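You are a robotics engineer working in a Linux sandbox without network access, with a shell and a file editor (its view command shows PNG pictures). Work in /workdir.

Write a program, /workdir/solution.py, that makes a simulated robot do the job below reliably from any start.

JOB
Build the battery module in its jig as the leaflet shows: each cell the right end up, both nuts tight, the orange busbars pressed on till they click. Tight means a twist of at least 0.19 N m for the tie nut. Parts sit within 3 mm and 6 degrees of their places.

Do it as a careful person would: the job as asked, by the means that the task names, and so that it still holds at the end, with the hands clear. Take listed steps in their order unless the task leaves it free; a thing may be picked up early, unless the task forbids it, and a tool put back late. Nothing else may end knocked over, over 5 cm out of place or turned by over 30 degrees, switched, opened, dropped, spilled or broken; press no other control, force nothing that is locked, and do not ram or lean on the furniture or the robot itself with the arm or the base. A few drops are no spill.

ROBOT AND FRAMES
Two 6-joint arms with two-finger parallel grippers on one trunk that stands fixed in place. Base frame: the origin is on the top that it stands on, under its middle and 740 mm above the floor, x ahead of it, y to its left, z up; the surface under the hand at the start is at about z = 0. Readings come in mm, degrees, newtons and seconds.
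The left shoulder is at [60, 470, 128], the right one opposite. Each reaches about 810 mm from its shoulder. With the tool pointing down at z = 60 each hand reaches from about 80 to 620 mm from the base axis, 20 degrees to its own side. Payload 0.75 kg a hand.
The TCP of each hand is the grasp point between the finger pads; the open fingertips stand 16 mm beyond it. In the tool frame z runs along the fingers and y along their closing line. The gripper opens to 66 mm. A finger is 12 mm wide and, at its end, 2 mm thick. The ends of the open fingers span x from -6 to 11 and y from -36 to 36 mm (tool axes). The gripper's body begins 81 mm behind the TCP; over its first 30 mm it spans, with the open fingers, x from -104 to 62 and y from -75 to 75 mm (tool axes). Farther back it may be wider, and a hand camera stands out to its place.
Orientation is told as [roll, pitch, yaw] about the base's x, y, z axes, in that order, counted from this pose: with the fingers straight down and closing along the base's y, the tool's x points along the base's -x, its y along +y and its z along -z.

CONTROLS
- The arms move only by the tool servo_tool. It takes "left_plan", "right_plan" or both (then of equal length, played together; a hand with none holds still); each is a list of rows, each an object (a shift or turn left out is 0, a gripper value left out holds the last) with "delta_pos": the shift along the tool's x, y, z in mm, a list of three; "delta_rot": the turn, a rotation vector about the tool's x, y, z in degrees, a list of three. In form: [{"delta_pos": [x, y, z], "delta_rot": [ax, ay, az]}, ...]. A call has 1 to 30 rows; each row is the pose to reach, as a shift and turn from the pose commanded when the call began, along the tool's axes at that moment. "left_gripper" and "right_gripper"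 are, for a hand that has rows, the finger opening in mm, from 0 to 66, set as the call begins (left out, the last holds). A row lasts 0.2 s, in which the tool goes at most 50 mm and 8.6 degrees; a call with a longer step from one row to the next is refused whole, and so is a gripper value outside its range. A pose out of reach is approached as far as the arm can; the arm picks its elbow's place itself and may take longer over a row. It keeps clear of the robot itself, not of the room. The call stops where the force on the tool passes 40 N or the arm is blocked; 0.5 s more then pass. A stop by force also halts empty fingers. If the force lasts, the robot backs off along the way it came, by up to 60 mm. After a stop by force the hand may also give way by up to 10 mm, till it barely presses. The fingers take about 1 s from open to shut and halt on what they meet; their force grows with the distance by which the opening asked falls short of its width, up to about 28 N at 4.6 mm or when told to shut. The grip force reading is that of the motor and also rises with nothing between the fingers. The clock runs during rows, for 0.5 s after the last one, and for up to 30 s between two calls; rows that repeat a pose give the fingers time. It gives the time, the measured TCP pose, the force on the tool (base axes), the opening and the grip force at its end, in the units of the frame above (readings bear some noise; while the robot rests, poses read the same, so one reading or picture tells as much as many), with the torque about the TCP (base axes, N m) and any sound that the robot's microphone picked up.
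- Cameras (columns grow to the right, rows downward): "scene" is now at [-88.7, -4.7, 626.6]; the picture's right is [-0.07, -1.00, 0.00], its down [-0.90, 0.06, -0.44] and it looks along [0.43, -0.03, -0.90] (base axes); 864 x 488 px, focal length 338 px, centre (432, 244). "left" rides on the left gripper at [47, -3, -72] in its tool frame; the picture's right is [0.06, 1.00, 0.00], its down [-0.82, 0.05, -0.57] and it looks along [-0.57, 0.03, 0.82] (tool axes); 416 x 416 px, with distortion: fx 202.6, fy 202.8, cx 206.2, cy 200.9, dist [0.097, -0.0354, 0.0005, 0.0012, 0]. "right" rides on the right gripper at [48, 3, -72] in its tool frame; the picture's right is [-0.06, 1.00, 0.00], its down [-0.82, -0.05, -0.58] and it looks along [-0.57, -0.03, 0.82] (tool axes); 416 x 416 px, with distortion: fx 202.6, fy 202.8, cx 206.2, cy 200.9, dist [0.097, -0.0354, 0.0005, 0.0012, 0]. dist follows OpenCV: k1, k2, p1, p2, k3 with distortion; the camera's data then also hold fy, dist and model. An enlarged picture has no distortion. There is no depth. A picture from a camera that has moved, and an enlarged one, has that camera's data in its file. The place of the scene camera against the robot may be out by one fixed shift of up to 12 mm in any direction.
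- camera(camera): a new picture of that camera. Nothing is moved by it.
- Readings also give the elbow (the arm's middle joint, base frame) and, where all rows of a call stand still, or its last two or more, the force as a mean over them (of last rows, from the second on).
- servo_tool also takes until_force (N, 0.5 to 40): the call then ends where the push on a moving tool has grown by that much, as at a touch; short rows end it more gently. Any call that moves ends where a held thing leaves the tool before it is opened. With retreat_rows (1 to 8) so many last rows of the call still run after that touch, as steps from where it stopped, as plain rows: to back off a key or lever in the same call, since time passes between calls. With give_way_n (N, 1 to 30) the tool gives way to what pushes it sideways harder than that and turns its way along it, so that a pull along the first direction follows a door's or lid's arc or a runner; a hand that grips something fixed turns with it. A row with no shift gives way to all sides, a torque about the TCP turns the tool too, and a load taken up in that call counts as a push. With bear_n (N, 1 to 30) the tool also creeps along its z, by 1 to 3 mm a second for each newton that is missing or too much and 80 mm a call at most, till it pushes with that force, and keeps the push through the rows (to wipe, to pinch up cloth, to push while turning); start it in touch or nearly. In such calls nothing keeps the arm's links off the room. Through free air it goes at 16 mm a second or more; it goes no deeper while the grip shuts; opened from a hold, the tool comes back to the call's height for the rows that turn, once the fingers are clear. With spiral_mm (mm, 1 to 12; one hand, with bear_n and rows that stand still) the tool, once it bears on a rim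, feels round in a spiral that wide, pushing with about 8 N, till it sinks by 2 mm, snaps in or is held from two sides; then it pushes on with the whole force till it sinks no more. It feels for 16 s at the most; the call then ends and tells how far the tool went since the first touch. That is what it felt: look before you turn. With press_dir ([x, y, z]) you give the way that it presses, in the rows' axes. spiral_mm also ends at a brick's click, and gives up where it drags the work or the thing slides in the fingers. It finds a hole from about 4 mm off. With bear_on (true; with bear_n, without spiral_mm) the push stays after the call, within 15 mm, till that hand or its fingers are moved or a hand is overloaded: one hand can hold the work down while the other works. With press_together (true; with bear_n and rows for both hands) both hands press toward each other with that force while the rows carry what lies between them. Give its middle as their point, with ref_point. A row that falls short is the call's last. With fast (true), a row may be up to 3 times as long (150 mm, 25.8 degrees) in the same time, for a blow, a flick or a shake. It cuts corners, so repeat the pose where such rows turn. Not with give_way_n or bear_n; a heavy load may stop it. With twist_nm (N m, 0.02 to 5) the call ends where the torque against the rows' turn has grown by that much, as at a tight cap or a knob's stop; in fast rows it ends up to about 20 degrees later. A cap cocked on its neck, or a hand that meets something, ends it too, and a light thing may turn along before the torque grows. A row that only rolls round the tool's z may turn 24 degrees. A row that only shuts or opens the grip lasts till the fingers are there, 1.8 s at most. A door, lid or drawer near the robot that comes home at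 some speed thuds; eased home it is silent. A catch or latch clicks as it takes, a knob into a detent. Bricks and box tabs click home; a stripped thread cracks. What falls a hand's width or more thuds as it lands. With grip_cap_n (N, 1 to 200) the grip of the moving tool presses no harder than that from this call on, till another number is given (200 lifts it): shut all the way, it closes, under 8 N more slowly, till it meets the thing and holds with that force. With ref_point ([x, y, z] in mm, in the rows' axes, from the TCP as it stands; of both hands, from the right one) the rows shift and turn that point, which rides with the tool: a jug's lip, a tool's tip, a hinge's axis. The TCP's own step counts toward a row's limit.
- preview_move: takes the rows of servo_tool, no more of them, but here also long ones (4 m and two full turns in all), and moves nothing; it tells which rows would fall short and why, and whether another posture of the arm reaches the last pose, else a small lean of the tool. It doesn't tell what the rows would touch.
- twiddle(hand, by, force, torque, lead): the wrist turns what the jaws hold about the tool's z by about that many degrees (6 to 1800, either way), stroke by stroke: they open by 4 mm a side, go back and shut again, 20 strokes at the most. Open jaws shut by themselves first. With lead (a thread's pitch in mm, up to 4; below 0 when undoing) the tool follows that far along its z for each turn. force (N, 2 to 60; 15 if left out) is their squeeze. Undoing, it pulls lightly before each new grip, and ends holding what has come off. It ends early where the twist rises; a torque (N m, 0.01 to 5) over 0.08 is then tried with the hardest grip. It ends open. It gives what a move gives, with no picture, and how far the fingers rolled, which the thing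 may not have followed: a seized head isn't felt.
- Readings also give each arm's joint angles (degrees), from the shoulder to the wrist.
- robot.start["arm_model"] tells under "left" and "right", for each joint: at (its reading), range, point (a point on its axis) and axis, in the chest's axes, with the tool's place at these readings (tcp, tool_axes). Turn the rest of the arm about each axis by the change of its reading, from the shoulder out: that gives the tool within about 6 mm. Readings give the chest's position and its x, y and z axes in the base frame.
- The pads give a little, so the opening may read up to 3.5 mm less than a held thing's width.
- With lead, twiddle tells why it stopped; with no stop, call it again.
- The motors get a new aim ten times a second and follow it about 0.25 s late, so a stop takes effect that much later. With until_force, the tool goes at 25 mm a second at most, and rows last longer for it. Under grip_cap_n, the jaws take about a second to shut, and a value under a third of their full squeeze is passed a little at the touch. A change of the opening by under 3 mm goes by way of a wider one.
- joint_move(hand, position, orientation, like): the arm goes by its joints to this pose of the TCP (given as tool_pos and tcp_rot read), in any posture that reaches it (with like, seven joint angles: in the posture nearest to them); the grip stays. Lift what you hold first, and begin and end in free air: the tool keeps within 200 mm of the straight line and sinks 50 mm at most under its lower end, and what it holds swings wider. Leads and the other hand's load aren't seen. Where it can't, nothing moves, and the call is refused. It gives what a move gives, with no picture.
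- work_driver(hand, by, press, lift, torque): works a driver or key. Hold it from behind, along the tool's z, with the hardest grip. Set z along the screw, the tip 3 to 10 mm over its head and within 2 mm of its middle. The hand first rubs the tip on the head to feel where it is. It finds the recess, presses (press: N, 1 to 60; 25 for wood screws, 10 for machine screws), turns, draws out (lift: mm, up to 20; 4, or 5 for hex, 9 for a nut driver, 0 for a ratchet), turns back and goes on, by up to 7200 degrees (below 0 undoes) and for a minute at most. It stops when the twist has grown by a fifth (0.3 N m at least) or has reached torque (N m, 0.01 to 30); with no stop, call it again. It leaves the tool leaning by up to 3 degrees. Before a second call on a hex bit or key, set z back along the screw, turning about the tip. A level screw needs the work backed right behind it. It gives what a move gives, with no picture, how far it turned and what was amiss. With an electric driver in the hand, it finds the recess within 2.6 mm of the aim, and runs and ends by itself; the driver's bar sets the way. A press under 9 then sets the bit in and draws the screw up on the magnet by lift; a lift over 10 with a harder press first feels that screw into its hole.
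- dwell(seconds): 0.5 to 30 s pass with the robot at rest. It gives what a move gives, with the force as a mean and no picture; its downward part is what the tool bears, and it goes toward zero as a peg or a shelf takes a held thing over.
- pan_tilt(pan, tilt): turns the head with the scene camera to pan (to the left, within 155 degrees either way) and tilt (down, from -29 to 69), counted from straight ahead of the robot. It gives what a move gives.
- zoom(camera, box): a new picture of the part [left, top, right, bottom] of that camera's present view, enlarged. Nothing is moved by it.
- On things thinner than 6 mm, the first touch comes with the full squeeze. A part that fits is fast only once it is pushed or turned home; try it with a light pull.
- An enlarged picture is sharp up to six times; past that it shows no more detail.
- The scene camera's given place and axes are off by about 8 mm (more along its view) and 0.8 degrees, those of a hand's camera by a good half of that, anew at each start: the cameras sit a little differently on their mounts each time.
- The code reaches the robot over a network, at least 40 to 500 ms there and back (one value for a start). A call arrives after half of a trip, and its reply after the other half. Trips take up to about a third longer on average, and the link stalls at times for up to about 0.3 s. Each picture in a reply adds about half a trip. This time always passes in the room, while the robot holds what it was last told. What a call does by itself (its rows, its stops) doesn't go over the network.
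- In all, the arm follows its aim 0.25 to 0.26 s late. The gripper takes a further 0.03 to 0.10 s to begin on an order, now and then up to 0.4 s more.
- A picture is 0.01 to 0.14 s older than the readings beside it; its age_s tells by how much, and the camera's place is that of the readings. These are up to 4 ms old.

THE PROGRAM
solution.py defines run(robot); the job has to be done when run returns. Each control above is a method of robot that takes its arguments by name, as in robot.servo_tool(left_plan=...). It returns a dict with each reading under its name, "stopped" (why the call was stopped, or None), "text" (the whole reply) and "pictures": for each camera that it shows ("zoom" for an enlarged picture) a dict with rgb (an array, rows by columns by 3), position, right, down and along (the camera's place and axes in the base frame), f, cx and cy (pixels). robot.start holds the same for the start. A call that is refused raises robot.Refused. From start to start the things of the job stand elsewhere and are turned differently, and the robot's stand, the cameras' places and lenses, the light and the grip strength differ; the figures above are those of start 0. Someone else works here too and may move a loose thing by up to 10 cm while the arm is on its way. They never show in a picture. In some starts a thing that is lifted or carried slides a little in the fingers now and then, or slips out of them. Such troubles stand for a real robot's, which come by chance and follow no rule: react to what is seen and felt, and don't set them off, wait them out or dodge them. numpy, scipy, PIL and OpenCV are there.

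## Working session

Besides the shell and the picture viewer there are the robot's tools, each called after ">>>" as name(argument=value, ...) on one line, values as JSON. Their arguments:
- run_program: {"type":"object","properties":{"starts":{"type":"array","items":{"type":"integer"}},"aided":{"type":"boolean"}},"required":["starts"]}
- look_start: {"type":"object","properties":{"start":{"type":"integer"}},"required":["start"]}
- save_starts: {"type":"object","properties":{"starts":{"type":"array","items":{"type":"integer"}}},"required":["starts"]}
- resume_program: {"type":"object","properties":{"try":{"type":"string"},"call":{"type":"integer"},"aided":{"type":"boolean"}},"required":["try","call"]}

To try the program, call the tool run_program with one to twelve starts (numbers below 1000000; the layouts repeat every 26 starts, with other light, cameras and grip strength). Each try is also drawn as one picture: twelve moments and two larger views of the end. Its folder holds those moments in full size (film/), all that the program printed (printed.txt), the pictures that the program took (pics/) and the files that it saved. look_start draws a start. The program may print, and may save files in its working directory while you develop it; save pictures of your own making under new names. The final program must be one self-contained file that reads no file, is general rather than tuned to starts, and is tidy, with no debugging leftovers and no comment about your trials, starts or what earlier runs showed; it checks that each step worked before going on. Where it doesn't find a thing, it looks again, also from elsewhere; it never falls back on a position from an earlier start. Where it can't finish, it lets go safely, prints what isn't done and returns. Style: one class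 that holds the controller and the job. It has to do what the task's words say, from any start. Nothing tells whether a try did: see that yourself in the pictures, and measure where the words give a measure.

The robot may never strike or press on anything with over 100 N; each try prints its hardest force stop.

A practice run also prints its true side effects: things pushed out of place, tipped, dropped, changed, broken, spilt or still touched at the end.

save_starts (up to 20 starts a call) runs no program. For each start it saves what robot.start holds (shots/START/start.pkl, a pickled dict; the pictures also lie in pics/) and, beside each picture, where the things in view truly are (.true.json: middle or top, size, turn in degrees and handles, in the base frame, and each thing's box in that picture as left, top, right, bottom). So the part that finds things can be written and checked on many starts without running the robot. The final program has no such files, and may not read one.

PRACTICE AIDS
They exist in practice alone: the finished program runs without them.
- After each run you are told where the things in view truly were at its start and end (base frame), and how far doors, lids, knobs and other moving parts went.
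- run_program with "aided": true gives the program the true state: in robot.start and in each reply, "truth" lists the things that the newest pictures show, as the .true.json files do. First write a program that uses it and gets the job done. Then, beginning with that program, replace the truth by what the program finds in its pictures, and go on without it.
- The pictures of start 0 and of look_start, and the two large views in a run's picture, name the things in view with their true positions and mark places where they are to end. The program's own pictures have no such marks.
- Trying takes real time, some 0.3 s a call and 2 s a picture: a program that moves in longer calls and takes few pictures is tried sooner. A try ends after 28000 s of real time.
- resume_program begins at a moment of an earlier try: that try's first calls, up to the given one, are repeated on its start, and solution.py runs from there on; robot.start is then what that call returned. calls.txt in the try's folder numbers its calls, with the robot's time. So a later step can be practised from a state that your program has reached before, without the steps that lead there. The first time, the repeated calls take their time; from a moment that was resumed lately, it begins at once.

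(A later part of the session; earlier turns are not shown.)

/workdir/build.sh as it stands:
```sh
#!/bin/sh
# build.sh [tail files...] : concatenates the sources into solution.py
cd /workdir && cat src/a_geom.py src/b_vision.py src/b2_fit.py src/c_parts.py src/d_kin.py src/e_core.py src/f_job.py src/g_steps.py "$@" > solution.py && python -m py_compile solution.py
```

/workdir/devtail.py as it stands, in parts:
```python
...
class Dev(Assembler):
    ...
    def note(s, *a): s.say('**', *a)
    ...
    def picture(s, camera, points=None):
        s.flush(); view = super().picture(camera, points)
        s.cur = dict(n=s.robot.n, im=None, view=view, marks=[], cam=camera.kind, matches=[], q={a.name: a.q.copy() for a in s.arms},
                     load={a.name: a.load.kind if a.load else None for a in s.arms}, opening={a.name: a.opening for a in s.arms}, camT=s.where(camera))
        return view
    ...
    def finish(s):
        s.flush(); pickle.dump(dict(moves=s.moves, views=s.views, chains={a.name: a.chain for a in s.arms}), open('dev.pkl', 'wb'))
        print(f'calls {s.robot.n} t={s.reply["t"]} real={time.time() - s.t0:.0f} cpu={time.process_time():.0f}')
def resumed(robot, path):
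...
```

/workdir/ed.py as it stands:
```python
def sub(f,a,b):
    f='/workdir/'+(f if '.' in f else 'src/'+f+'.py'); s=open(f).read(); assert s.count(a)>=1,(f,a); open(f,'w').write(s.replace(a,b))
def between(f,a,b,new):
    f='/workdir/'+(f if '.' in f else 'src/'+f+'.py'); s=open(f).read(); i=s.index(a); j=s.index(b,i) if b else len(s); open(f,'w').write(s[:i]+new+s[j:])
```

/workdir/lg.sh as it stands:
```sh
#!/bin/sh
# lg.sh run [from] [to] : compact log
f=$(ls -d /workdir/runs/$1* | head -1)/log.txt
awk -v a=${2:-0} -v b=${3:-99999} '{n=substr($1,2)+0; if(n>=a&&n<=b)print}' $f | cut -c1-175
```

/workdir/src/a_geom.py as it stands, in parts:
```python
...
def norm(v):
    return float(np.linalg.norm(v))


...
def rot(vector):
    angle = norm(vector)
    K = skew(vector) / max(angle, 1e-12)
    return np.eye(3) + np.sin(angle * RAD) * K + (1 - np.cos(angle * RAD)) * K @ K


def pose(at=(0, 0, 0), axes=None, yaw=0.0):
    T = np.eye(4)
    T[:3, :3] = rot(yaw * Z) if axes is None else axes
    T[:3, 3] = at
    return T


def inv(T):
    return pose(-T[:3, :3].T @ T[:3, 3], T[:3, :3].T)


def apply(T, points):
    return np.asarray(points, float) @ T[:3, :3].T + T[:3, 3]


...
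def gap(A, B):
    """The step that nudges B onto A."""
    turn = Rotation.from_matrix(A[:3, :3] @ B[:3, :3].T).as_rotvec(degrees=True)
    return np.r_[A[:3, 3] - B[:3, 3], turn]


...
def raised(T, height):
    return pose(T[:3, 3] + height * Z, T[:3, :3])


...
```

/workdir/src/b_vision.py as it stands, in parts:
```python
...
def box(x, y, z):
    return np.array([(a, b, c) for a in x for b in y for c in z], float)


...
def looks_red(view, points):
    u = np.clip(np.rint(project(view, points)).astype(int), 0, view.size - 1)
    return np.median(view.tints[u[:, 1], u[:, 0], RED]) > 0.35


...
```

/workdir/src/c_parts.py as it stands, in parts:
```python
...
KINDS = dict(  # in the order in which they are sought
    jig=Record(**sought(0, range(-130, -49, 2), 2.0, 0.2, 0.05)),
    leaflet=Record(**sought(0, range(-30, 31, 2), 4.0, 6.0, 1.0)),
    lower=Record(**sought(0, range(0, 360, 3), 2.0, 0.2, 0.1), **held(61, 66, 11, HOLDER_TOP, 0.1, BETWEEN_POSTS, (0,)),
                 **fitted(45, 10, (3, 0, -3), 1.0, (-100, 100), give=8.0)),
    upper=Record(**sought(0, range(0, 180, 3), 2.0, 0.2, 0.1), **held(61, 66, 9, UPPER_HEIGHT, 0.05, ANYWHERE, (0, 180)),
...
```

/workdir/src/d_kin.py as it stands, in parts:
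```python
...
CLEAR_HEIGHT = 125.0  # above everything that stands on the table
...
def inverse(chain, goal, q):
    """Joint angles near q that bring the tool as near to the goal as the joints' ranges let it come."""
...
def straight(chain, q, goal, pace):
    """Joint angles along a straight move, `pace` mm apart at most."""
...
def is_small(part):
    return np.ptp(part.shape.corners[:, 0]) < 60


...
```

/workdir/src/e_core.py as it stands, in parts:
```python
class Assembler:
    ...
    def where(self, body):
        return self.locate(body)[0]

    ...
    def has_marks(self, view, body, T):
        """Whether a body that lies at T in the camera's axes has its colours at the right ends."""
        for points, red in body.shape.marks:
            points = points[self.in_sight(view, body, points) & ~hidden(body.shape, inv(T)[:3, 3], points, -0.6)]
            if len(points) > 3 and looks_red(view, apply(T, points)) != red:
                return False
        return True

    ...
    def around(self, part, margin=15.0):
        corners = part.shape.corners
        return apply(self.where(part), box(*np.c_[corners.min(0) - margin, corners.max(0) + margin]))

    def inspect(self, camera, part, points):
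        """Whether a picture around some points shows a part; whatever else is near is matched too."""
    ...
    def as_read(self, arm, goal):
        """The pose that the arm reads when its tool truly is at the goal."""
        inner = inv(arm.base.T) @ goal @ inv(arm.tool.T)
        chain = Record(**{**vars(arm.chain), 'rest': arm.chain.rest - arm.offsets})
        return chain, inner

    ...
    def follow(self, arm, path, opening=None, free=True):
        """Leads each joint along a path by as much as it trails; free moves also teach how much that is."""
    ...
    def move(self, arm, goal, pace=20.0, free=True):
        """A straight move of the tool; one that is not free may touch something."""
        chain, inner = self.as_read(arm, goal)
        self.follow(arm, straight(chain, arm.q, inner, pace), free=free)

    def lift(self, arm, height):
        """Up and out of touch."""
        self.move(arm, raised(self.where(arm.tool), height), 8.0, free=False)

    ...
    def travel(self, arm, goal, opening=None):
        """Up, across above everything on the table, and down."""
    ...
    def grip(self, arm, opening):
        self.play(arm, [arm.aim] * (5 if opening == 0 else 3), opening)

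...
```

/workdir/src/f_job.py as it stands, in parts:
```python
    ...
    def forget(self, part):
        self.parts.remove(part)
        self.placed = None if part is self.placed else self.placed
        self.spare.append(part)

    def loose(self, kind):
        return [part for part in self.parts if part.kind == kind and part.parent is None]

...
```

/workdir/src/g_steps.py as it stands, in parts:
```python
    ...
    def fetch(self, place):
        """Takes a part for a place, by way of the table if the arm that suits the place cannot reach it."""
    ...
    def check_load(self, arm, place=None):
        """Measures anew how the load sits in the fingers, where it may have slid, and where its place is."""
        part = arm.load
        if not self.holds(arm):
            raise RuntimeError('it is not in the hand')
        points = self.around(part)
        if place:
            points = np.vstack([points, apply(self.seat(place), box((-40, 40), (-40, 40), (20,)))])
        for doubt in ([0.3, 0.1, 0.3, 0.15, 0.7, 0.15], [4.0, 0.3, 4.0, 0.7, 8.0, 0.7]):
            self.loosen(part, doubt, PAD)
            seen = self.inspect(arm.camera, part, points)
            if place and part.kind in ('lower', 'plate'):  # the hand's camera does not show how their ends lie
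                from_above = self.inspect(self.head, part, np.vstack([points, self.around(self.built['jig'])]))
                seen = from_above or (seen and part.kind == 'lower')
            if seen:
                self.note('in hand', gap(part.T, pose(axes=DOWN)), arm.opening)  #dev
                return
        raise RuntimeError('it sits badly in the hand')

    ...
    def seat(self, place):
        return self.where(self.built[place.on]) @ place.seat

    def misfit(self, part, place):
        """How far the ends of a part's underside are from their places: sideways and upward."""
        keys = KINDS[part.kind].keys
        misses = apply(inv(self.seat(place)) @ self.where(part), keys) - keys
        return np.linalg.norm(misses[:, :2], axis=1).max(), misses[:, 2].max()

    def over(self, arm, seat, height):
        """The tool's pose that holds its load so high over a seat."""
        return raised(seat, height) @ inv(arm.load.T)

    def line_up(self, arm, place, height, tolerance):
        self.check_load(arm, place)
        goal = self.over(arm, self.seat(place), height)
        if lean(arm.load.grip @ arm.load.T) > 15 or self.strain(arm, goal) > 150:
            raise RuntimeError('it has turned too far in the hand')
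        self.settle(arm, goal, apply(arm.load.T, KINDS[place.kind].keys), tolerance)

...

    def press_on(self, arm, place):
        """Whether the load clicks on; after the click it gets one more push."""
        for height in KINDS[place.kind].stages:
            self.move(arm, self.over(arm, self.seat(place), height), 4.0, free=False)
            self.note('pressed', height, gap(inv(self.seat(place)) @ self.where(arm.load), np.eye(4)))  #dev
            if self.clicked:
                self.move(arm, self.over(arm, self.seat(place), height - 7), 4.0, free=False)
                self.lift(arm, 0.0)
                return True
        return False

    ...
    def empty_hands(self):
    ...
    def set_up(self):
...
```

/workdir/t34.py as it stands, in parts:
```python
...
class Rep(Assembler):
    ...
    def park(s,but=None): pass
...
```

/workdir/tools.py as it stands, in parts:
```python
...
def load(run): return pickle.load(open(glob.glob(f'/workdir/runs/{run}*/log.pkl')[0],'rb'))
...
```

View /workdir/start0/pics/000_scene.png

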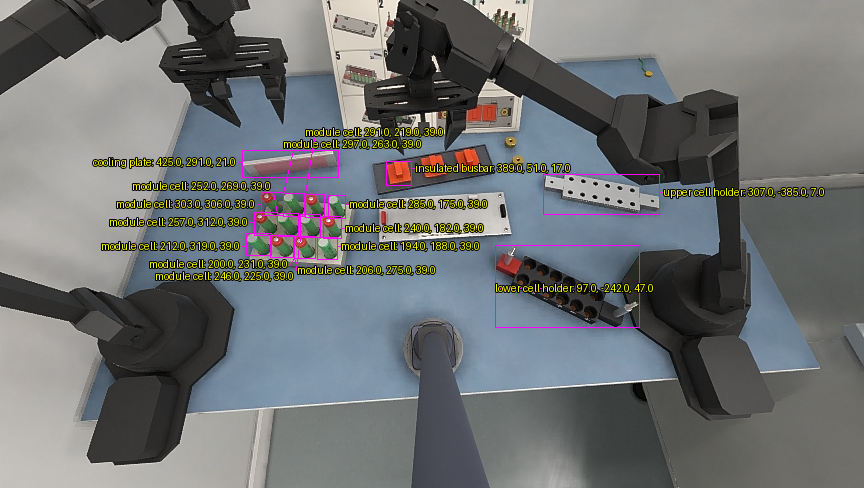

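```bash
cd /workdir; ./lg.sh 041_start62 416 520 | grep -v "sees \(minus\|plus\|busbar\|nut\)" | cut -c1-150
```

```text
[416]    s sees jig12 ok n=223 share=0.94 surp=1.3 step=[-1.8   0.24  2.09  0.08 -0.05 -0.03]
[416]    s sees lower14 ok n=124 share=0.60 surp=1.4 step=[-0.4   0.11  1.89  0.08 -0.03 -0.05]
[416]    s sees plate28 ok n=103 share=0.56 surp=3.6 step=[-2.75  0.81  7.67  0.48  0.62  0.11]
[416] ** verified plate [-0.87 -1.48  0.9  -0.08  0.46  0.24] 2.0 1.6
[416] CHECKPOINT 14 t=661.9 real=657
[416] ** choice upper right 1.8 0.5 180 [ -1.08   0.    19.25  12.56  -0.   179.56]
[417] r move to [ 294.9 -306.1   83.7] err=[ 0.6   1.52  0.4   0.17 -0.2  -0.21] F=[1.6, 0.6, 4.2] g=65.9 
[418]    r sees upper15 ok n=262 share=1.00 surp=3.5 step=[-2.64  0.92 -2.07 -0.52  0.17  0.05]
[419] r move to [ 294.1 -305.7   37.9] err=[-0.03  0.24 -0.09  0.01 -0.06 -0.21] F=[1.8, 0.9, 3.6] g=65.9 
[420]    r sees upper15 NO n=263 share=0.00 surp=0.0 step=[0. 0. 0. 0. 0. 0.]
[421]    r sees upper15 NO n=263 share=0.08 surp=3.9 step=[-19.07  -5.02   1.19  -0.01  -0.01   1.15]
[421] ** MISHAP the upper holder it is not where it was seen
[423] r move (contact) to [ 293.8 -305.9   65.7] err=[ 0.03  0.14 -1.59  0.02  0.15 -0.11] F=[-0.3, -1.3, -4.6] g=65.9 
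[424] r move to [ 328.7 -439.3  227.7] err=[-1.48  0.23 -1.78  0.04  0.44  0.25] F=[-0.8, 0.2, -4.4] g=65.9 
[433]    s sees leaflet13 ok n=26 share=1.00 surp=0.9 step=[ 1.02  0.41 -1.71  0.05  0.01 -0.  ]
[433]    s sees leaflet13 ok n=98 share=1.00 surp=1.9 step=[ 2.81 -0.18 -4.17 -0.13 -0.33 -0.01]
[433]    s sees leaflet13 ok n=36 share=1.00 surp=1.8 step=[ 1.73 -0.35 -3.13 -0.28 -0.23 -0.17]
[433]    s sees upper15 ok n=362 share=1.00 surp=0.9 step=[-0.06  1.61  1.48 -0.06  0.04 -0.74]
[433]    s sees upper15 ok n=362 share=0.65 surp=0.8 step=[ 0.46  1.41  1.1  -0.05  0.03 -0.73]
[433]    s sees upper15 ok n=362 share=0.65 surp=0.8 step=[-0.21 -0.63  1.18 -0.05  0.04 -0.74]
[433]    s sees upper15 NO n=362 share=0.49 surp=0.9 step=[-0.12 -3.08  0.38 -0.02  0.01 -0.66]
[433]    s sees upper15 NO n=362 share=0.50 surp=0.9 step=[-0.94  3.16  0.54 -0.03  0.02 -0.71]
[433]    s sees upper15 NO n=362 share=0.37 surp=0.5 step=[-0.41 -1.14  0.37 -0.02  0.01 -0.64]
[433]    s sees upper15 NO n=327 share=0.42 surp=0.4 step=[-0.42  1.    0.12 -0.02  0.01 -0.68]
[433]    s sees upper15 NO n=362 share=0.27 surp=0.9 step=[-0.41 -3.56 -0.28  0.01  0.01 -0.66]
[433] found upper 1.99 [ 206. -310.    0.] 90
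[433]    s sees upper15 ok n=362 share=1.00 surp=0.9 step=[-0.06  1.61  1.48 -0.06  0.04 -0.74]
[433] ** choice upper right 1.6 0.5 180 [ -1.08   0.    19.25  12.56  -0.   179.56]
[435] r move to [ 205.9 -306.7   83.2] err=[-0.67  1.19  0.02  0.12  0.01  0.29] F=[0.6, 0.9, 4.1] g=65.9 
[436]    r sees upper15 ok n=263 share=0.98 surp=2.0 step=[-1.99 -0.31 -0.99 -0.28  0.07  0.1 ]
[437] r move to [ 206.  -306.2   38.7] err=[ 0.53  1.43  0.56 -0.13  0.02  0.24] F=[0.8, 0.8, 3.8] g=65.9 
[438]    r sees upper15 ok n=263 share=0.99 surp=0.6 step=[-0.33  0.2  -0.08  0.03  0.03  0.07]
[439] r move to [ 206.  -306.4   38.2] err=[ 0.64  0.95 -0.06  0.11  0.12  0.18] F=[4.4, 5.7, -1.1] g=65.9 
[440] r move to [ 205.4 -307.4   38.4] err=[ 0.14  0.05  0.23 -0.07 -0.09  0.06] F=[6.0, 4.1, -1.5] g=65.9 
[441] r move (contact) to [ 206.1 -308.1   18.6] err=[ 0.82 -0.8  -0.63  0.13  0.15 -0.28] F=[1.0, 0.1, 4.6] g=65.9 
[442] r move to [ 205.5 -308.5   19. ] err=[ 0.28 -1.19 -0.28 -0.19  0.33 -0.46] F=[1.1, -1.0, -6.0] g=65.9 
[443] r move to [ 205.5 -308.3   19.2] err=[ 0.28 -0.99 -0.08 -0.19  0.23  0.23] F=[4.3, 3.0, -3.0] g=65.9 
[444] ** gripped 61.1 26.1 [ 0.37 -0.53 -0.06  0.05  0.04  0.11]
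[445] r move (contact) to [ 206.9 -308.8   22. ] err=[-0.3  -1.38 -0.12  0.15 -0.16  0.22] F=[-0.7, -0.2, -8.6] g=61.1 
[446] r move (contact) to [ 208.5 -307.8   64.4] err=[-0.77 -1.09  0.33  0.02 -0.13 -0.07] F=[-0.1, 1.0, -6.9] g=61.1 
[447]    r sees upper15 ok n=259 share=0.86 surp=0.7 step=[ 0.43  0.53 -0.23  0.11 -0.08 -0.11]
[447] ** in hand [   2.76   -0.05   19.21  -12.45    0.2  -179.36] 61.1
[448] r move to [266.9   5.2 139.3] err=[ 0.55 -3.32 -4.32 -0.47  0.2   0.01] F=[-4.8, -10.1, -2.7] g=61.1 
[449]    r sees upper15 ok n=264 share=0.75 surp=0.3 step=[-0.01  0.06 -0.05 -0.03 -0.05 -0.03]
[449] ** in hand [   2.72   -0.05   19.26  -12.49    0.28 -179.34] 61.1
[450] r move to [267.4   8.5 143.1] err=[ 0.66 -0.01 -0.86 -0.16  0.1   0.09] F=[-4.9, -11.8, -3.9] g=61.1 
[451] r move (contact) to [267.1  10.4 128. ] err=[ 0.31  1.91  2.16  0.24 -0.1  -0.18] F=[1.8, 3.4, 2.7] g=61.1 
[452]    r sees upper15 ok n=264 share=0.76 surp=0.2 step=[-0.02  0.03 -0.01 -0.01 -0.03 -0.01]
[452] ** in hand [   2.69   -0.04   19.29  -12.52    0.34 -179.32] 61.1
[453] r move to [265.7  10.  128.7] err=[-1.05  1.5   2.8   0.3  -0.14 -0.15] F=[5.8, 15.3, 1.3] g=61.1 
[454] r move to [266.5   9.6 126.9] err=[-0.25  1.1   1.    0.3  -0.04 -0.04] F=[0.7, 2.5, 2.3] g=61.1 
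[455] r move to [265.7   7.6 123.9] err=[-0.94 -0.9  -2.1  -0.31  0.13 -0.11] F=[0.4, -1.3, -1.6] g=61.1 
[456] r move to [266.2   8.  124.8] err=[-0.43 -0.5  -1.1  -0.1   0.04 -0.12] F=[-1.3, -2.8, -5.5] g=61.1 
[457] r move to [267.    9.  126.8] err=[ 0.28  0.51  0.9   0.21 -0.15 -0.05] F=[-2.4, -8.5, -5.5] g=61.1 
[458] r move to [266.1   8.7 126.3] err=[-0.61  0.21  0.4  -0.1   0.04 -0.12] F=[-4.3, -7.8, -1.1] g=61.1 
[459] r move to [266.6   8.7 126.4] err=[-0.11  0.21  0.4  -0.01  0.14 -0.01] F=[1.7, 6.3, -1.8] g=61.1 
[460] r move (contact) to [266.9  10.1 121.7] err=[ 0.22  1.49  7.83  0.61 -0.15 -0.1 ] F=[0.7, 1.8, 16.4] g=61.1 
[461]    r sees upper15 ok n=265 share=0.77 surp=0.6 step=[-0.01 -0.11  0.02 -0.4  -0.05 -0.  ]
[461] ** in hand [   2.79   -0.04   19.25  -13.14    0.42 -179.27] 61.1
[461] ** lowered 20 [-1.37  0.01 28.05  0.31  0.14 -0.12]
[462] r move (contact) to [267.3   9.3 130.4] err=[ 0.74 -0.64  2.8   0.3  -0.08  0.06] F=[-0.7, -1.2, -6.3] g=61.1 
[463] r move (contact) to [268.1   8.5 126.3] err=[ 1.37  0.01  0.42  0.47 -0.18  0.06] F=[0.5, 0.7, 1.3] g=61.1 
[464]    r sees upper15 ok n=265 share=0.79 surp=0.2 step=[ 0.01 -0.03  0.   -0.03  0.03  0.  ]
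[464] ** in hand [   2.82   -0.05   19.25  -13.19    0.39 -179.26] 61.1
[465] r move to [267.9   8.8 124.9] err=[ 1.28  0.37 -1.03  0.03 -0.13 -0.04] F=[-3.2, -6.7, -1.7] g=61.1 
[466] r move to [266.1   8.3 127.4] err=[-0.51 -0.23  1.47  0.03 -0.02 -0.03] F=[5.1, 10.9, -0.1] g=61.1 
[467] r move (contact) to [265.8   9.  115.3] err=[-0.86  0.45  1.39  0.13  0.06  0.04] F=[0.3, 1.2, 2.8] g=61.1 
[468]    r sees upper15 ok n=265 share=0.78 surp=0.2 step=[ 0.   -0.04  0.01 -0.02 -0.03 -0.  ]
[468] ** in hand [   2.85   -0.05   19.24  -13.23    0.43 -179.26] 61.1
[468] ** lowered 20 [-0.31 -1.02 21.57 -0.02  0.12  0.03]
[469] r move (contact) to [265.7   8.5 105.7] err=[-0.98 -0.06  1.8   0.21  0.11  0.11] F=[0.0, 2.2, 3.2] g=61.1 
[470]    r sees upper15 ok n=258 share=0.81 surp=0.1 step=[-0.01 -0.02  0.01 -0.04  0.01  0.01]
[470] ** in hand [   2.87   -0.05   19.22  -13.29    0.42 -179.26] 61.1
[470] ** lowered 10 [ 0.05 -1.09 12.05 -0.13  0.13  0.15]
[471] r move (contact) to [266.1   9.5  95.8] err=[-0.55  0.88  4.95  0.01  0.1  -0.22] F=[1.0, 2.3, 15.1] g=61.1 
[472]    r sees upper15 ok n=253 share=0.85 surp=0.3 step=[-0.01  0.01 -0.05 -0.04  0.05  0.01]
[472] ** in hand [   2.87   -0.04   19.26  -13.35    0.34 -179.26] 61.1
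[472] ** lowered -3 [-0.84 -0.53  2.12 -0.23 -0.1  -0.08]
[474] r move (contact) to [267.9  10.1 140.5] err=[ 0.56  0.44  3.8   0.42 -0.2   0.22] F=[-0.4, -1.1, -5.9] g=66.1 
[475]    r sees upper15 ok n=250 share=0.79 surp=3.2 step=[ 1.27 -2.89  2.03 -1.16 -0.48  0.22]
[476] r move to [ 334.9 -440.   230.7] err=[ 4.99  1.37  0.89  0.38 -0.11  0.53] F=[7.0, 1.6, 2.1] g=66.1 
[477]    s sees jig12 ok n=178 share=0.93 surp=1.0 step=[-0.16 -0.07 -0.3   0.06 -0.11 -0.02]
[477]    s sees lower14 ok n=119 share=0.58 surp=1.8 step=[ 0.68  0.82  0.24  0.1  -0.04  0.01]
[477]    s sees upper15 ok n=348 share=0.97 surp=5.0 step=[ 0.28  1.17 -3.51  0.92  0.46 -0.44]
[477] ** verified upper [ 0.82  0.02  2.93 -0.14 -0.39 -0.16] 0.9 3.7
[477] ** MISHAP the upper holder it does not sit in its place
[486]    s sees leaflet13 ok n=26 share=1.00 surp=0.5 step=[ 0.18  0.18 -0.69 -0.03  0.07 -0.06]
[486]    s sees leaflet13 ok n=98 share=1.00 surp=2.0 step=[ 2.15 -0.53 -3.5  -0.19 -0.3   0.02]
[486]    s sees leaflet13 ok n=36 share=1.00 surp=2.0 step=[ 1.81 -0.38 -3.36 -0.32 -0.24 -0.16]
[486]    s sees upper15 ok n=346 share=0.97 surp=1.8 step=[ 0.04  0.49 -1.21  0.13 -0.02 -0.06]
[486]    s sees upper15 ok n=346 share=0.97 surp=1.9 step=[ 0.06  0.48 -1.27  0.14  0.01 -0.05]
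[486]    s sees upper15 ok n=18 share=1.00 surp=1.1 step=[-0.58  0.25  0.08 -0.04  0.    0.05]
[486] ** choice upper left 1.0 0.5 0 [ 1.08 -0.   19.25 -0.   -8.   -0.  ]
[487] l move to [269.5  10.4 165.5] err=[ 2.93  3.66  4.87 -0.25 -0.23  0.29] F=[-3.6, 7.2, -3.0] g=65.8 
[488]    l sees upper15 NO n=251 share=0.70 surp=7.0 step=[0.17 3.74 2.32 1.91 0.09 0.32]
[489]    l sees upper15 NO n=251 share=0.43 surp=4.7 step=[-0.12  4.68  3.31  1.11  0.22  0.17]
[489] ** MISHAP the upper holder it is not where it was seen
[491] l move (contact) to [270.7   9.4 196.4] err=[ 1.68 -0.32  0.4  -0.29 -0.21  0.14] F=[-6.0, 12.6, -5.9] g=65.8 
[492] l move to [334.9 439.4 230.2] err=[ 3.98 -0.91  0.37  0.05 -0.21 -0.32] F=[6.8, -2.0, 3.3] g=65.8 
[501]    s sees leaflet13 ok n=26 share=1.00 surp=0.5 step=[ 0.18  0.18 -0.69 -0.03  0.07 -0.06]
[501]    s sees leaflet13 ok n=98 share=1.00 surp=2.0 step=[ 2.15 -0.54 -3.5  -0.19 -0.3   0.02]
[501]    s sees leaflet13 ok n=36 share=1.00 surp=2.0 step=[ 1.81 -0.38 -3.37 -0.32 -0.23 -0.16]
[503] l move to [381.  330.  230.2] err=[ 1.34  0.69  0.27 -0.17 -0.33  0.17] F=[1.4, -0.5, 1.7] g=65.8 
[504]    l sees jig12 ok n=95 share=0.88 surp=1.7 step=[ 0.35  1.71 -0.84  0.16  0.13 -0.03]
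[504]    l sees lower14 ok n=18 share=0.89 surp=1.9 step=[ 0.51 -0.74  0.46 -0.04 -0.02 -0.01]
[505] l move to [331.2  91.2 233.3] err=[ 1.27  1.49  3.41 -0.48 -0.29  0.22] F=[1.9, -0.9, 1.6] g=65.8 
[506]    l sees jig12 ok n=119 share=0.74 surp=1.3 step=[ 0.34 -0.88  0.48  0.01 -0.03  0.24]
[506]    l sees leaflet13 ok n=14 share=1.00 surp=3.4 step=[-4.31 -0.34  0.34  0.1   0.35  0.34]
[506]    l sees lower14 NO n=78 share=0.32 surp=2.1 step=[ 0.76 -0.08 -0.06  0.01  0.05  0.05]
[506]    l sees plate28 NO n=98 share=0.00 surp=0.0 step=[0. 0. 0. 0. 0. 0.]
[507] l move to [151.6 196.9 229.3] err=[ 2.27 -2.85 -0.26  0.14 -0.05  0.22] F=[2.0, -5.1, 2.6] g=65.8 
[510] l move to [330.4 439.6 232.9] err=[-0.72 -0.28  3.12 -0.1   0.23 -0.21] F=[-4.0, -0.7, -1.0] g=65.8 
[512] r move to [ 379.3 -329.1  231.6] err=[-0.31 -0.03  1.72  0.14 -0.31  0.02] F=[0.3, 0.0, 0.9] g=66.1 
[513]    r sees jig12 ok n=68 share=0.75 surp=2.0 step=[-1.16 -3.27 -2.61 -0.4   0.01  0.11]
[517] r move to [330.  -89.8 230.6] err=[-0.98  1.27  0.85  0.29 -0.16  0.2 ] F=[2.4, 4.0, 2.1] g=66.1 
[518]    r sees jig12 ok n=113 share=0.79 surp=2.0 step=[ 0.01 -0.32  1.   -0.23  0.16 -0.29]
[518]    r sees leaflet13 ok n=15 share=1.00 surp=3.0 step=[-1.51  0.78 -2.05 -0.22  0.32 -0.44]
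[518]    r sees lower14 NO n=62 share=0.29 surp=2.5 step=[0.76 0.61 0.17 0.   0.04 0.03]
[518]    r sees plate28 NO n=80 share=0.00 surp=0.0 step=[0. 0. 0. 0. 0. 0.]
[519] r move to [ 153.6 -198.2  231.7] err=[ 2.31  2.08  1.96  0.39 -0.18 -0.26] F=[2.7, 5.2, 4.6] g=66.1 
```

```bash
cd /workdir; cp -r src old/src_041; python - <<'E'
from ed import *
sub('b_vision',"RED]) > 0.35","RED]) > 0.18")
sub('e_core','''        """Whether a body that lies at T in the camera's axes has its colours at the right ends."""
        for points, red in body.shape.marks:''','''        """Whether a loose body that lies at T in the camera's axes has its colours at the right ends."""
        for points, red in body.shape.marks if body.parent is None else ():''')
sub('g_steps','''            if place and part.kind in ('lower', 'plate'):  # the hand's camera does not show how their ends lie
                from_above = self.inspect(self.head, part, np.vstack([points, self.around(self.built['jig'])]))
                seen = from_above or (seen and part.kind == 'lower')''','''            if place and not is_small(part):  # the hand's camera does not show how its ends lie
                from_above = self.inspect(self.head, part, np.vstack([points, self.around(self.built['jig'])]))
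                seen = from_above or (seen and part.kind != 'plate')''')
sub('g_steps','''            self.check_load(arm, place)
            self.note('lowered',''','''            if place.kind == 'upper' and height > 0:
                self.rub(arm, place)
            self.check_load(arm, place)
            self.note('lowered',''')
sub('g_steps','''    def press_on(self, arm, place):''','''    def rub(self, arm, place):
        """While the load rests on the mouth of its place, rubs it round in a widening spiral."""
        mouth = KINDS[place.kind].mouth
        for half in range(8):
            if self.misfit(arm.load, place)[1] < mouth - 3:
                return
            path = [arm.q]
            for angle in 180 * half + np.arange(30, 181, 30):
                aside = pose(rot(angle * Z) @ X * (0.8 + angle / 500))
                path.append(inverse(*self.as_read(arm, self.over(arm, self.seat(place) @ aside, mouth - 6)), path[-1]))
            self.follow(arm, path[1:], free=False)
            self.note('rubbed', half, gap(inv(self.seat(place)) @ self.where(arm.load), np.eye(4)))  #dev

    def press_on(self, arm, place):''')
E
cat > x6.py <<'E'
import glob
def find_cp(robot, pattern):
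    for f in sorted(glob.glob(pattern)):
        n, state, reply = pickle.load(open(f, 'rb'))
        if abs(reply['t'] - robot.start['t']) < 3 and norm(np.subtract(reply['left_tool_pos'], robot.start.get('left_tool_pos', reply['left_tool_pos']))) < 2: return f
def run(robot):
    # upper holder: several descents with a deliberate bias
    f = find_cp(robot, '/workdir/runs/041_*/cp_14.pkl'); print(f)
    s = resumed(robot, f); place = s.todo[0]; rng = np.random.default_rng(1)
    try:
        arm = s.fetch(place); spec = KINDS['upper']
        s.travel(arm, s.over(arm, s.seat(place), spec.approach))
        s.line_up(arm, place, spec.approach, 2.5)
        for bias in ((0, 0, 0), (2, 0, 0), (0, 2, 0), (-2, 0, 0), (0, -2, 0), (0, 0, .6), (1.5, 1.5, -.6)):
            aim = Record(kind=place.kind, on=place.on, seat=place.seat @ pose((*bias[:2], 0), yaw=bias[2]))
            s.move(arm, s.over(arm, s.seat(aim), spec.mouth + 4), 10.0, free=False)
            s.line_up(arm, aim, spec.mouth + 4, spec.play)
            n = s.robot.n
            s.move(arm, s.over(arm, s.seat(aim), 22), 4.0, free=False)
            s.rub(arm, aim)
            s.check_load(arm, place)
            print(bias, s.robot.n - n - 3, gap(inv(s.seat(place)) @ s.where(arm.load), np.eye(4)))
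            s.lift(arm, 16)
    finally:
        s.finish()
E
./build.sh devtail.py x6.py; for r in 52 53 62 64; do grep "CHECKPOINT 14" runs/041_start$r/log.txt; sed -n "$(grep 'CHECKPOINT 14' runs/041_start$r/log.txt | sed 's/\[\([0-9]*\)\].*/\1/')p" runs/041_start$r/calls.txt | cut -c1-100; done
```

```text
[414] CHECKPOINT 14 t=626.4 real=652
414 626.4 s zoom
[394] CHECKPOINT 14 t=606.4 real=605
394 606.6 s zoom
[416] CHECKPOINT 14 t=661.9 real=657
416 662.2 s zoom
[413] CHECKPOINT 14 t=650.2 real=652
413 650.3 s zoom
```

>>> resume_program(try="041_start52", call=414)

```text
start 52: the program crashed; ended at 617 s after 0 calls; force stops 0; side effects: none; picture: runs/042_start52/film.png
truly, at the start (base frame, mm): lower cell holder middle [97.0, -242.0, 47.0], turned -122.0 degrees; cooling plate middle [425.0, 291.0, 21.0], turned 95.0 degrees; upper cell holder middle [307.0, -385.0, 7.0], turned -107.0 degrees; module cell middle [252.0, 269.0, 39.0], turned -98.0 degrees; module cell middle [212.0, 319.0, 39.0], turned -51.0 degrees; module cell middle [200.0, 231.0, 39.0], turned -4.0 degrees; module cell middle [303.0, 306.0, 39.0], turned 43.0 degrees; module cell middle [285.0, 175.0, 39.0], turned 90.0 degrees; module cell middle [194.0, 188.0, 39.0], turned 137.0 degrees; module cell middle [240.0, 182.0, 39.0], turned -176.0 degrees; module cell middle [206.0, 275.0, 39.0], turned -129.0 degrees; module cell middle [246.0, 225.0, 39.0], turned -82.0 degrees; module cell middle [297.0, 263.0, 39.0], turned -35.0 degrees; module cell middle [257.0, 312.0, 39.0], turned 12.0 degrees; module cell middle [291.0, 219.0, 39.0], turned 59.0 degrees; insulated busbar middle [389.0, 51.0, 17.0], turned -81.0 degrees
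truly, at the end (base frame, mm): lower cell holder middle [276.0, -40.0, 63.0], turned -82.0 degrees; cooling plate middle [267.0, -42.0, 58.0], turned 89.0 degrees; upper cell holder middle [307.0, -385.0, 7.0], turned -107.0 degrees; module cell middle [250.0, 22.0, 51.0], turned 19.0 degrees; module cell middle [286.0, 27.0, 57.0], turned 131.0 degrees; module cell middle [194.0, -49.0, 16.0], turned 56.0 degrees; module cell middle [251.0, -4.0, 52.0], turned 109.0 degrees; module cell middle [115.0, -85.0, 11.0], turned 44.0 degrees; module cell middle [123.0, -129.0, 11.0], turned -106.0 degrees; module cell middle [171.0, -339.0, 11.0], turned -100.0 degrees; module cell middle [210.0, -74.0, 18.0], turned -135.0 degrees; module cell middle [156.0, 137.0, 11.0], turned -72.0 degrees; module cell middle [149.0, -72.0, 11.0], turned -159.0 degrees; module cell middle [289.0, 1.0, 57.0], turned 162.0 degrees; module cell middle [200.0, -126.0, 17.0], turned 95.0 degrees; insulated busbar middle [389.0, 51.0, 17.0], turned -81.0 degrees
None
Traceback (most recent call last):
  File "solution.py", line 1545, in run
    s = resumed(robot, f); place = s.todo[0]; rng = np.random.default_rng(1)
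  File "solution.py", line 1530, in resumed
    s = Dev.__new__(Dev); n, state, s.reply = pickle.load(open(path, 'rb')); vars(s).update(state)
                                                          ~~~~^^^^^^^^^^^^
TypeError: expected str, bytes or os.PathLike object, not NoneType
```

>>> resume_program(try="041_start64", call=413)

```text
start 64: the program ran to its end; ended at 730 s after 77 calls; force stops 0; side effects: bm upper is still touched; picture: runs/043_start64/film.png
truly, at the start (base frame, mm): lower cell holder middle [132.0, -282.0, 47.0], turned -56.0 degrees; cooling plate middle [433.0, 279.0, 21.0], turned -30.0 degrees; upper cell holder middle [337.0, -381.0, 7.0], turned -95.0 degrees; module cell middle [204.0, 248.0, 39.0], turned -81.0 degrees; module cell middle [152.0, 284.0, 39.0], turned -34.0 degrees; module cell middle [165.0, 197.0, 39.0], turned 13.0 degrees; module cell middle [243.0, 298.0, 39.0], turned 60.0 degrees; module cell middle [263.0, 168.0, 39.0], turned 107.0 degrees; module cell middle [172.0, 154.0, 39.0], turned 154.0 degrees; module cell middle [217.0, 161.0, 39.0], turned -159.0 degrees; module cell middle [158.0, 241.0, 39.0], turned -112.0 degrees; module cell middle [210.0, 204.0, 39.0], turned -65.0 degrees; module cell middle [249.0, 255.0, 39.0], turned -18.0 degrees; module cell middle [197.0, 291.0, 39.0], turned 29.0 degrees; module cell middle [256.0, 211.0, 39.0], turned 76.0 degrees; insulated busbar middle [431.0, 32.0, 17.0], turned -100.0 degrees
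truly, at the end (base frame, mm): lower cell holder middle [272.0, -40.0, 57.0], turned -90.0 degrees; cooling plate middle [272.0, -40.0, 53.0], turned -89.0 degrees; upper cell holder middle [272.0, -41.0, 119.0], turned -90.0 degrees; module cell middle [254.0, 25.0, 49.0], turned 30.0 degrees; module cell middle [290.0, 25.0, 49.0], turned 175.0 degrees; module cell middle [254.0, -53.0, 49.0], turned -118.0 degrees; module cell middle [290.0, -2.0, 49.0], turned 170.0 degrees; module cell middle [290.0, -79.0, 49.0], turned 36.0 degrees; module cell middle [254.0, -79.0, 49.0], turned 84.0 degrees; module cell middle [254.0, -105.0, 49.0], turned 131.0 degrees; module cell middle [254.0, -27.0, 49.0], turned 3.0 degrees; module cell middle [290.0, -28.0, 49.0], turned 173.0 degrees; module cell middle [254.0, -1.0, 49.0], turned -161.0 degrees; module cell middle [290.0, -105.0, 49.0], turned -35.0 degrees; insulated busbar middle [431.0, 32.0, 17.0], turned -100.0 degrees; insulated busbar middle [417.0, -47.0, 17.0], turned -100.0 degrees
/workdir/runs/041_start64/cp_14.pkl
(0, 0, 0) 0 [ 0.86 -0.35 21.99  0.17  0.17 -0.18]
(2, 0, 0) 1 [ 0.81 -0.3  22.79  0.06 -0.22 -0.13]
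(0, 2, 0) 0 [-0.35  0.61 24.43  0.13 -0.67  0.27]
(-2, 0, 0) 3 [-1.17  0.92 20.97  0.1  -0.68 -0.18]
(0, -2, 0) 1 [-0.58 -0.28 21.09  0.27 -0.04 -0.15]
(0, 0, 0.6) 0 [-0.23  0.69 23.27 -0.14  0.07  0.23]
(1.5, 1.5, -0.6) 0 [ 0.38  0.58 23.46 -0.12  0.11 -0.44]
calls 490 t=730.0 real=94 cpu=6
```

```bash
cd /workdir; grep -l -i "left the\|leaves\|slip" runs/*/replies.txt; for r in 041_start52 033_start6; do echo == $r; grep -i "left the\|leaves\|slip\|thud" runs/$r/replies.txt | cut -c1-400| head; done; ./lg.sh 041_start52 40 75 | grep -v sees | cut -c1-150; cat t32.py
```

```text
runs/021_start1/replies.txt
runs/033_start6/replies.txt
runs/041_start52/replies.txt
== 041_start52
50 servo_tool stopped in row 11 (right hand): the held thing left the tool; the commanded pose is now the measured one ['heard: thud', 'stopped in row 11 (right hand): the held thing left the tool; the commanded pose is now the measured one']
== 033_start6
586 servo_tool stopped in row 11 (right hand): the held thing left the tool; the commanded pose is now the measured one ['stopped in row 11 (right hand): the held thing left the tool; the commanded pose is now the measured one']
[41] r move to [  95.9 -244.4   46.2] err=[-0.38  0.04 -0.1   0.16  0.    0.32] F=[-0.4, 0.7, 5.0] g=66.1 
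[43] r move to [  97.1 -245.8   45.4] err=[ 0.22 -1.13 -0.93 -0.28  0.09 -0.17] F=[-1.0, -5.8, -1.0] g=66.1 
[44] r move to [  96.9 -244.2   46.3] err=[ 0.13  0.47 -0.03  0.04 -0.16  0.13] F=[0.7, 0.7, -2.4] g=66.1 
[45] r move (contact) to [  97.4 -244.    21.5] err=[ 0.48  0.65  0.21  0.23  0.22 -0.28] F=[-0.5, 0.9, 5.5] g=66.1 
[46] ** gripped 61.0 21.2 [ 0.57  0.46 -0.    0.22  0.22 -0.29]
[47] r move (contact) to [  96.8 -237.5   23.3] err=[ 0.55 -2.49 -0.98 -0.27 -0.04  0.05] F=[-0.3, -7.7, -2.4] g=61.0 
[48] r move (contact) to [  93.7 -223.1   62.9] err=[-0.76 -1.86 -3.39 -0.75  0.14 -0.15] F=[2.4, 0.6, -9.3] g=61.0 
[49] ** in hand [  5.2   -0.03  20.71  18.33  -0.68 178.84] 61.0
[50] r move to [ 132.7 -150.   146.2] err=[-140.08 -109.68   69.68   -3.63   -0.24  -22.06] F=[2.6, 7.6, 1.3] g=0.0 stopped in row 11 (right hand): th
[50] ** MISHAP the lower holder the right arm did not get where it was sent
[52] r move (contact) to [ 130.4 -154.1  181.9] err=[-1.4  -2.54  5.97  1.19 -0.1   0.24] F=[1.0, 1.2, -5.3] g=10.3 
[54] r move to [ 331.5 -439.5  225.6] err=[ 1.31  0.66 -4.32 -0.02  0.61 -0.05] F=[2.0, 1.6, -1.9] g=10.3 
[63] found lower 1.58 [  62. -202.    0.] -141
[63] ** choice lower right 2.1 0.5 0 [ -0.37   0.    21.3   18.82  -0.   179.01]
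[65] r move to [  62.7 -203.3   91.3] err=[ 0.42  0.14 -0.06  0.3   0.33  0.06] F=[0.2, 1.4, 5.7] g=66.1 
[67] r move to [  64.  -201.3   46. ] err=[ 0.23  1.12 -0.25 -0.13  0.01 -0.23] F=[-1.1, 0.9, 4.6] g=66.1 
[69] r move to [  63.3 -201.6   46. ] err=[-0.65  0.88 -0.34 -0.09  0.09 -0.23] F=[-0.1, 7.1, -0.7] g=66.1 
[70] r move to [  63.6 -203.2   45.4] err=[-0.35 -0.72 -0.94 -0.17  0.04  0.15] F=[-1.0, 8.2, -0.9] g=66.1 
[71] r move (contact) to [  65.1 -202.3   21.5] err=[ 1.13  0.18  0.18 -0.19 -0.18 -0.17] F=[-0.4, 1.3, 4.2] g=66.1 
[72] r move to [  63.6 -202.1   21.1] err=[-0.31  0.38 -0.23  0.    0.06 -0.02] F=[-1.4, 6.9, -2.3] g=66.1 
[73] ** gripped 61.1 21.4 [-0.63 -0.41 -0.33  0.06 -0.01 -0.22]
[74] r move (contact) to [  63.5 -205.7   62.3] err=[ 0.1  -2.81 -3.57 -0.79 -0.05 -0.21] F=[1.7, 0.4, -8.4] g=61.1 
[75] ** in hand [   4.33    0.02   20.66  -18.66   -0.01 -178.89] 61.1
import glob,re,numpy as np
for f in sorted(glob.glob('runs/0[23]*/log.txt')):
    kind=None; seq=[]; n=0; out=[]
    for l in open(f):
        if '** choice' in l: kind=l.split()[3]; seq=[]
        m=re.search(r'\[(\d+)\] \*\* in hand \[(.*)\] (\S+)',l)
        if m:
            v=np.array(m.group(2).split(),float); seq.append(v)
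            if len(seq)==1: n+=1
            if len(seq)==2:
                from scipy.spatial.transform import Rotation as R
                d=seq[1][:3]-seq[0][:3]; a=(R.from_rotvec(seq[1][3:],degrees=True)*R.from_rotvec(seq[0][3:],degrees=True).inv()).as_rotvec(degrees=True)
                if np.linalg.norm(d)>1.2 or np.linalg.norm(a[:2])>1.5: out.append(f'   {m.group(1)} {kind} {d.round(1)} {a.round(1)}')
    if n>3: print(f,n); print('\n'.join(out))
```

```bash
cd /workdir; cat > x7.py <<'E'
def drop_on_way(s, arm, place, extra):
    """carry toward the place, open the fingers `extra` mm after the top of the rise"""
    goal = s.over(arm, s.seat(place), KINDS[place.kind].approach)
    T = s.where(arm.tool)
    low = apply(T, apply(arm.load.T, arm.load.shape.corners))[:, 2].min()
    way = (goal[:3, 3] - T[:3, 3]) * (1, 1, 0)
    s.move(arm, raised(T, CLEAR_HEIGHT - low))
    T = pose(way / norm(way) * min(extra, norm(way))) @ s.where(arm.tool)
    chain, inner = s.as_read(arm, T)
    s.follow(arm, straight(chain, arm.q, inner, 25.0), free=False)
    s.grip(arm, 30)
def run(robot):
    s = Dev(robot); rng = np.random.default_rng(int(robot.start['left_tool_pos'][0] * 10))
    try:
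        s.set_up(); s.built['lower'] = s.built['jig']
        for k in range(5):
            place = s.todo[1 + k + 6 * (k % 2)]
            try:
                arm = s.fetch(place)
                extra = rng.uniform(3, 60)
                drop_on_way(s, arm, place, extra)
                at = s.where(arm.load)[:3, 3]
                s.forget(arm.load); arm.load = None
                s.park()
                r = robot.camera(camera='scene')
                known = np.array([s.where(p)[:3, 3] for p in s.loose('plus') + s.loose('minus')])
                odd = [(t['middle'], t.get('turn')) for t in r['truth'] if 'module cell' in str(t.get('name')) and np.linalg.norm(known - np.subtract(t['middle'], (0, 0, 35)), axis=1).min() > 5]
                print(k, place.kind, round(extra), at.round(), odd)
                s.picture(s.head, box((50, 400), (0, 420), (0,)))
            except RuntimeError as e:
                print(k, e); s.empty_hands()
    finally:
        s.finish()
E
./build.sh devtail.py x7.py; ls shots | head -3; python -c "
import json,glob
f=sorted(glob.glob('shots/*/pics/*scene.true.json'))[0]; print(json.dumps(json.load(open(f)))[:900])"
```

```text
0
1
10
{"time_s": 0.0, "things": [{"name": "lower cell holder", "centre": [97.0, -242.0, 47.0], "size": [240.0, 61.0, 93.0], "yaw": -122.0, "tilt": 0, "foot_top_z": [0.0, 93.0], "box": [495, 245, 639, 327]}, {"name": "cooling plate", "centre": [425.0, 291.0, 21.0], "size": [197.0, 12.0, 42.0], "yaw": 95.0, "tilt": 0, "foot_top_z": [0.0, 42.0], "box": [242, 150, 338, 177]}, {"name": "upper cell holder", "centre": [307.0, -385.0, 7.0], "size": [240.0, 61.0, 14.0], "yaw": -107.0, "tilt": 0, "foot_top_z": [0.0, 14.0], "box": [543, 174, 659, 214]}, {"name": "module cell", "centre": [252.0, 269.0, 39.0], "size": [21.0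, 21.0, 70.0], "yaw": -98.0, "tilt": 180, "foot_top_z": [4.0, 74.0], "box": [277, 213, 298, 236]}, {"name": "module cell", "centre": [212.0, 319.0, 39.0], "size": [21.0, 21.0, 70.0], "yaw": -51.0, "tilt": 180, "foot_top_z": [4.0, 74.0], "box": [246, 233, 271, 255]}, {"name": "module cell
```

```bash
cd /workdir; python - <<'E'
from ed import *
sub('x7.py',"""odd = [(t['middle'], t.get('turn')) for t in r['truth'] if 'module cell' in str(t.get('name')) and np.linalg.norm(known - np.subtract(t['middle'], (0, 0, 35)), axis=1).min() > 5]""",
"""tr = r['truth']['things'] if isinstance(r['truth'], dict) else r['truth']
                odd = [(t['centre'], t['yaw'], t['tilt']) for t in tr if 'module cell' in t['name'] and np.linalg.norm(known - np.subtract(t['centre'], (0, 0, 35)), axis=1).min() > 6]""")
E
./build.sh devtail.py x7.py
```

```text
(no output)
```

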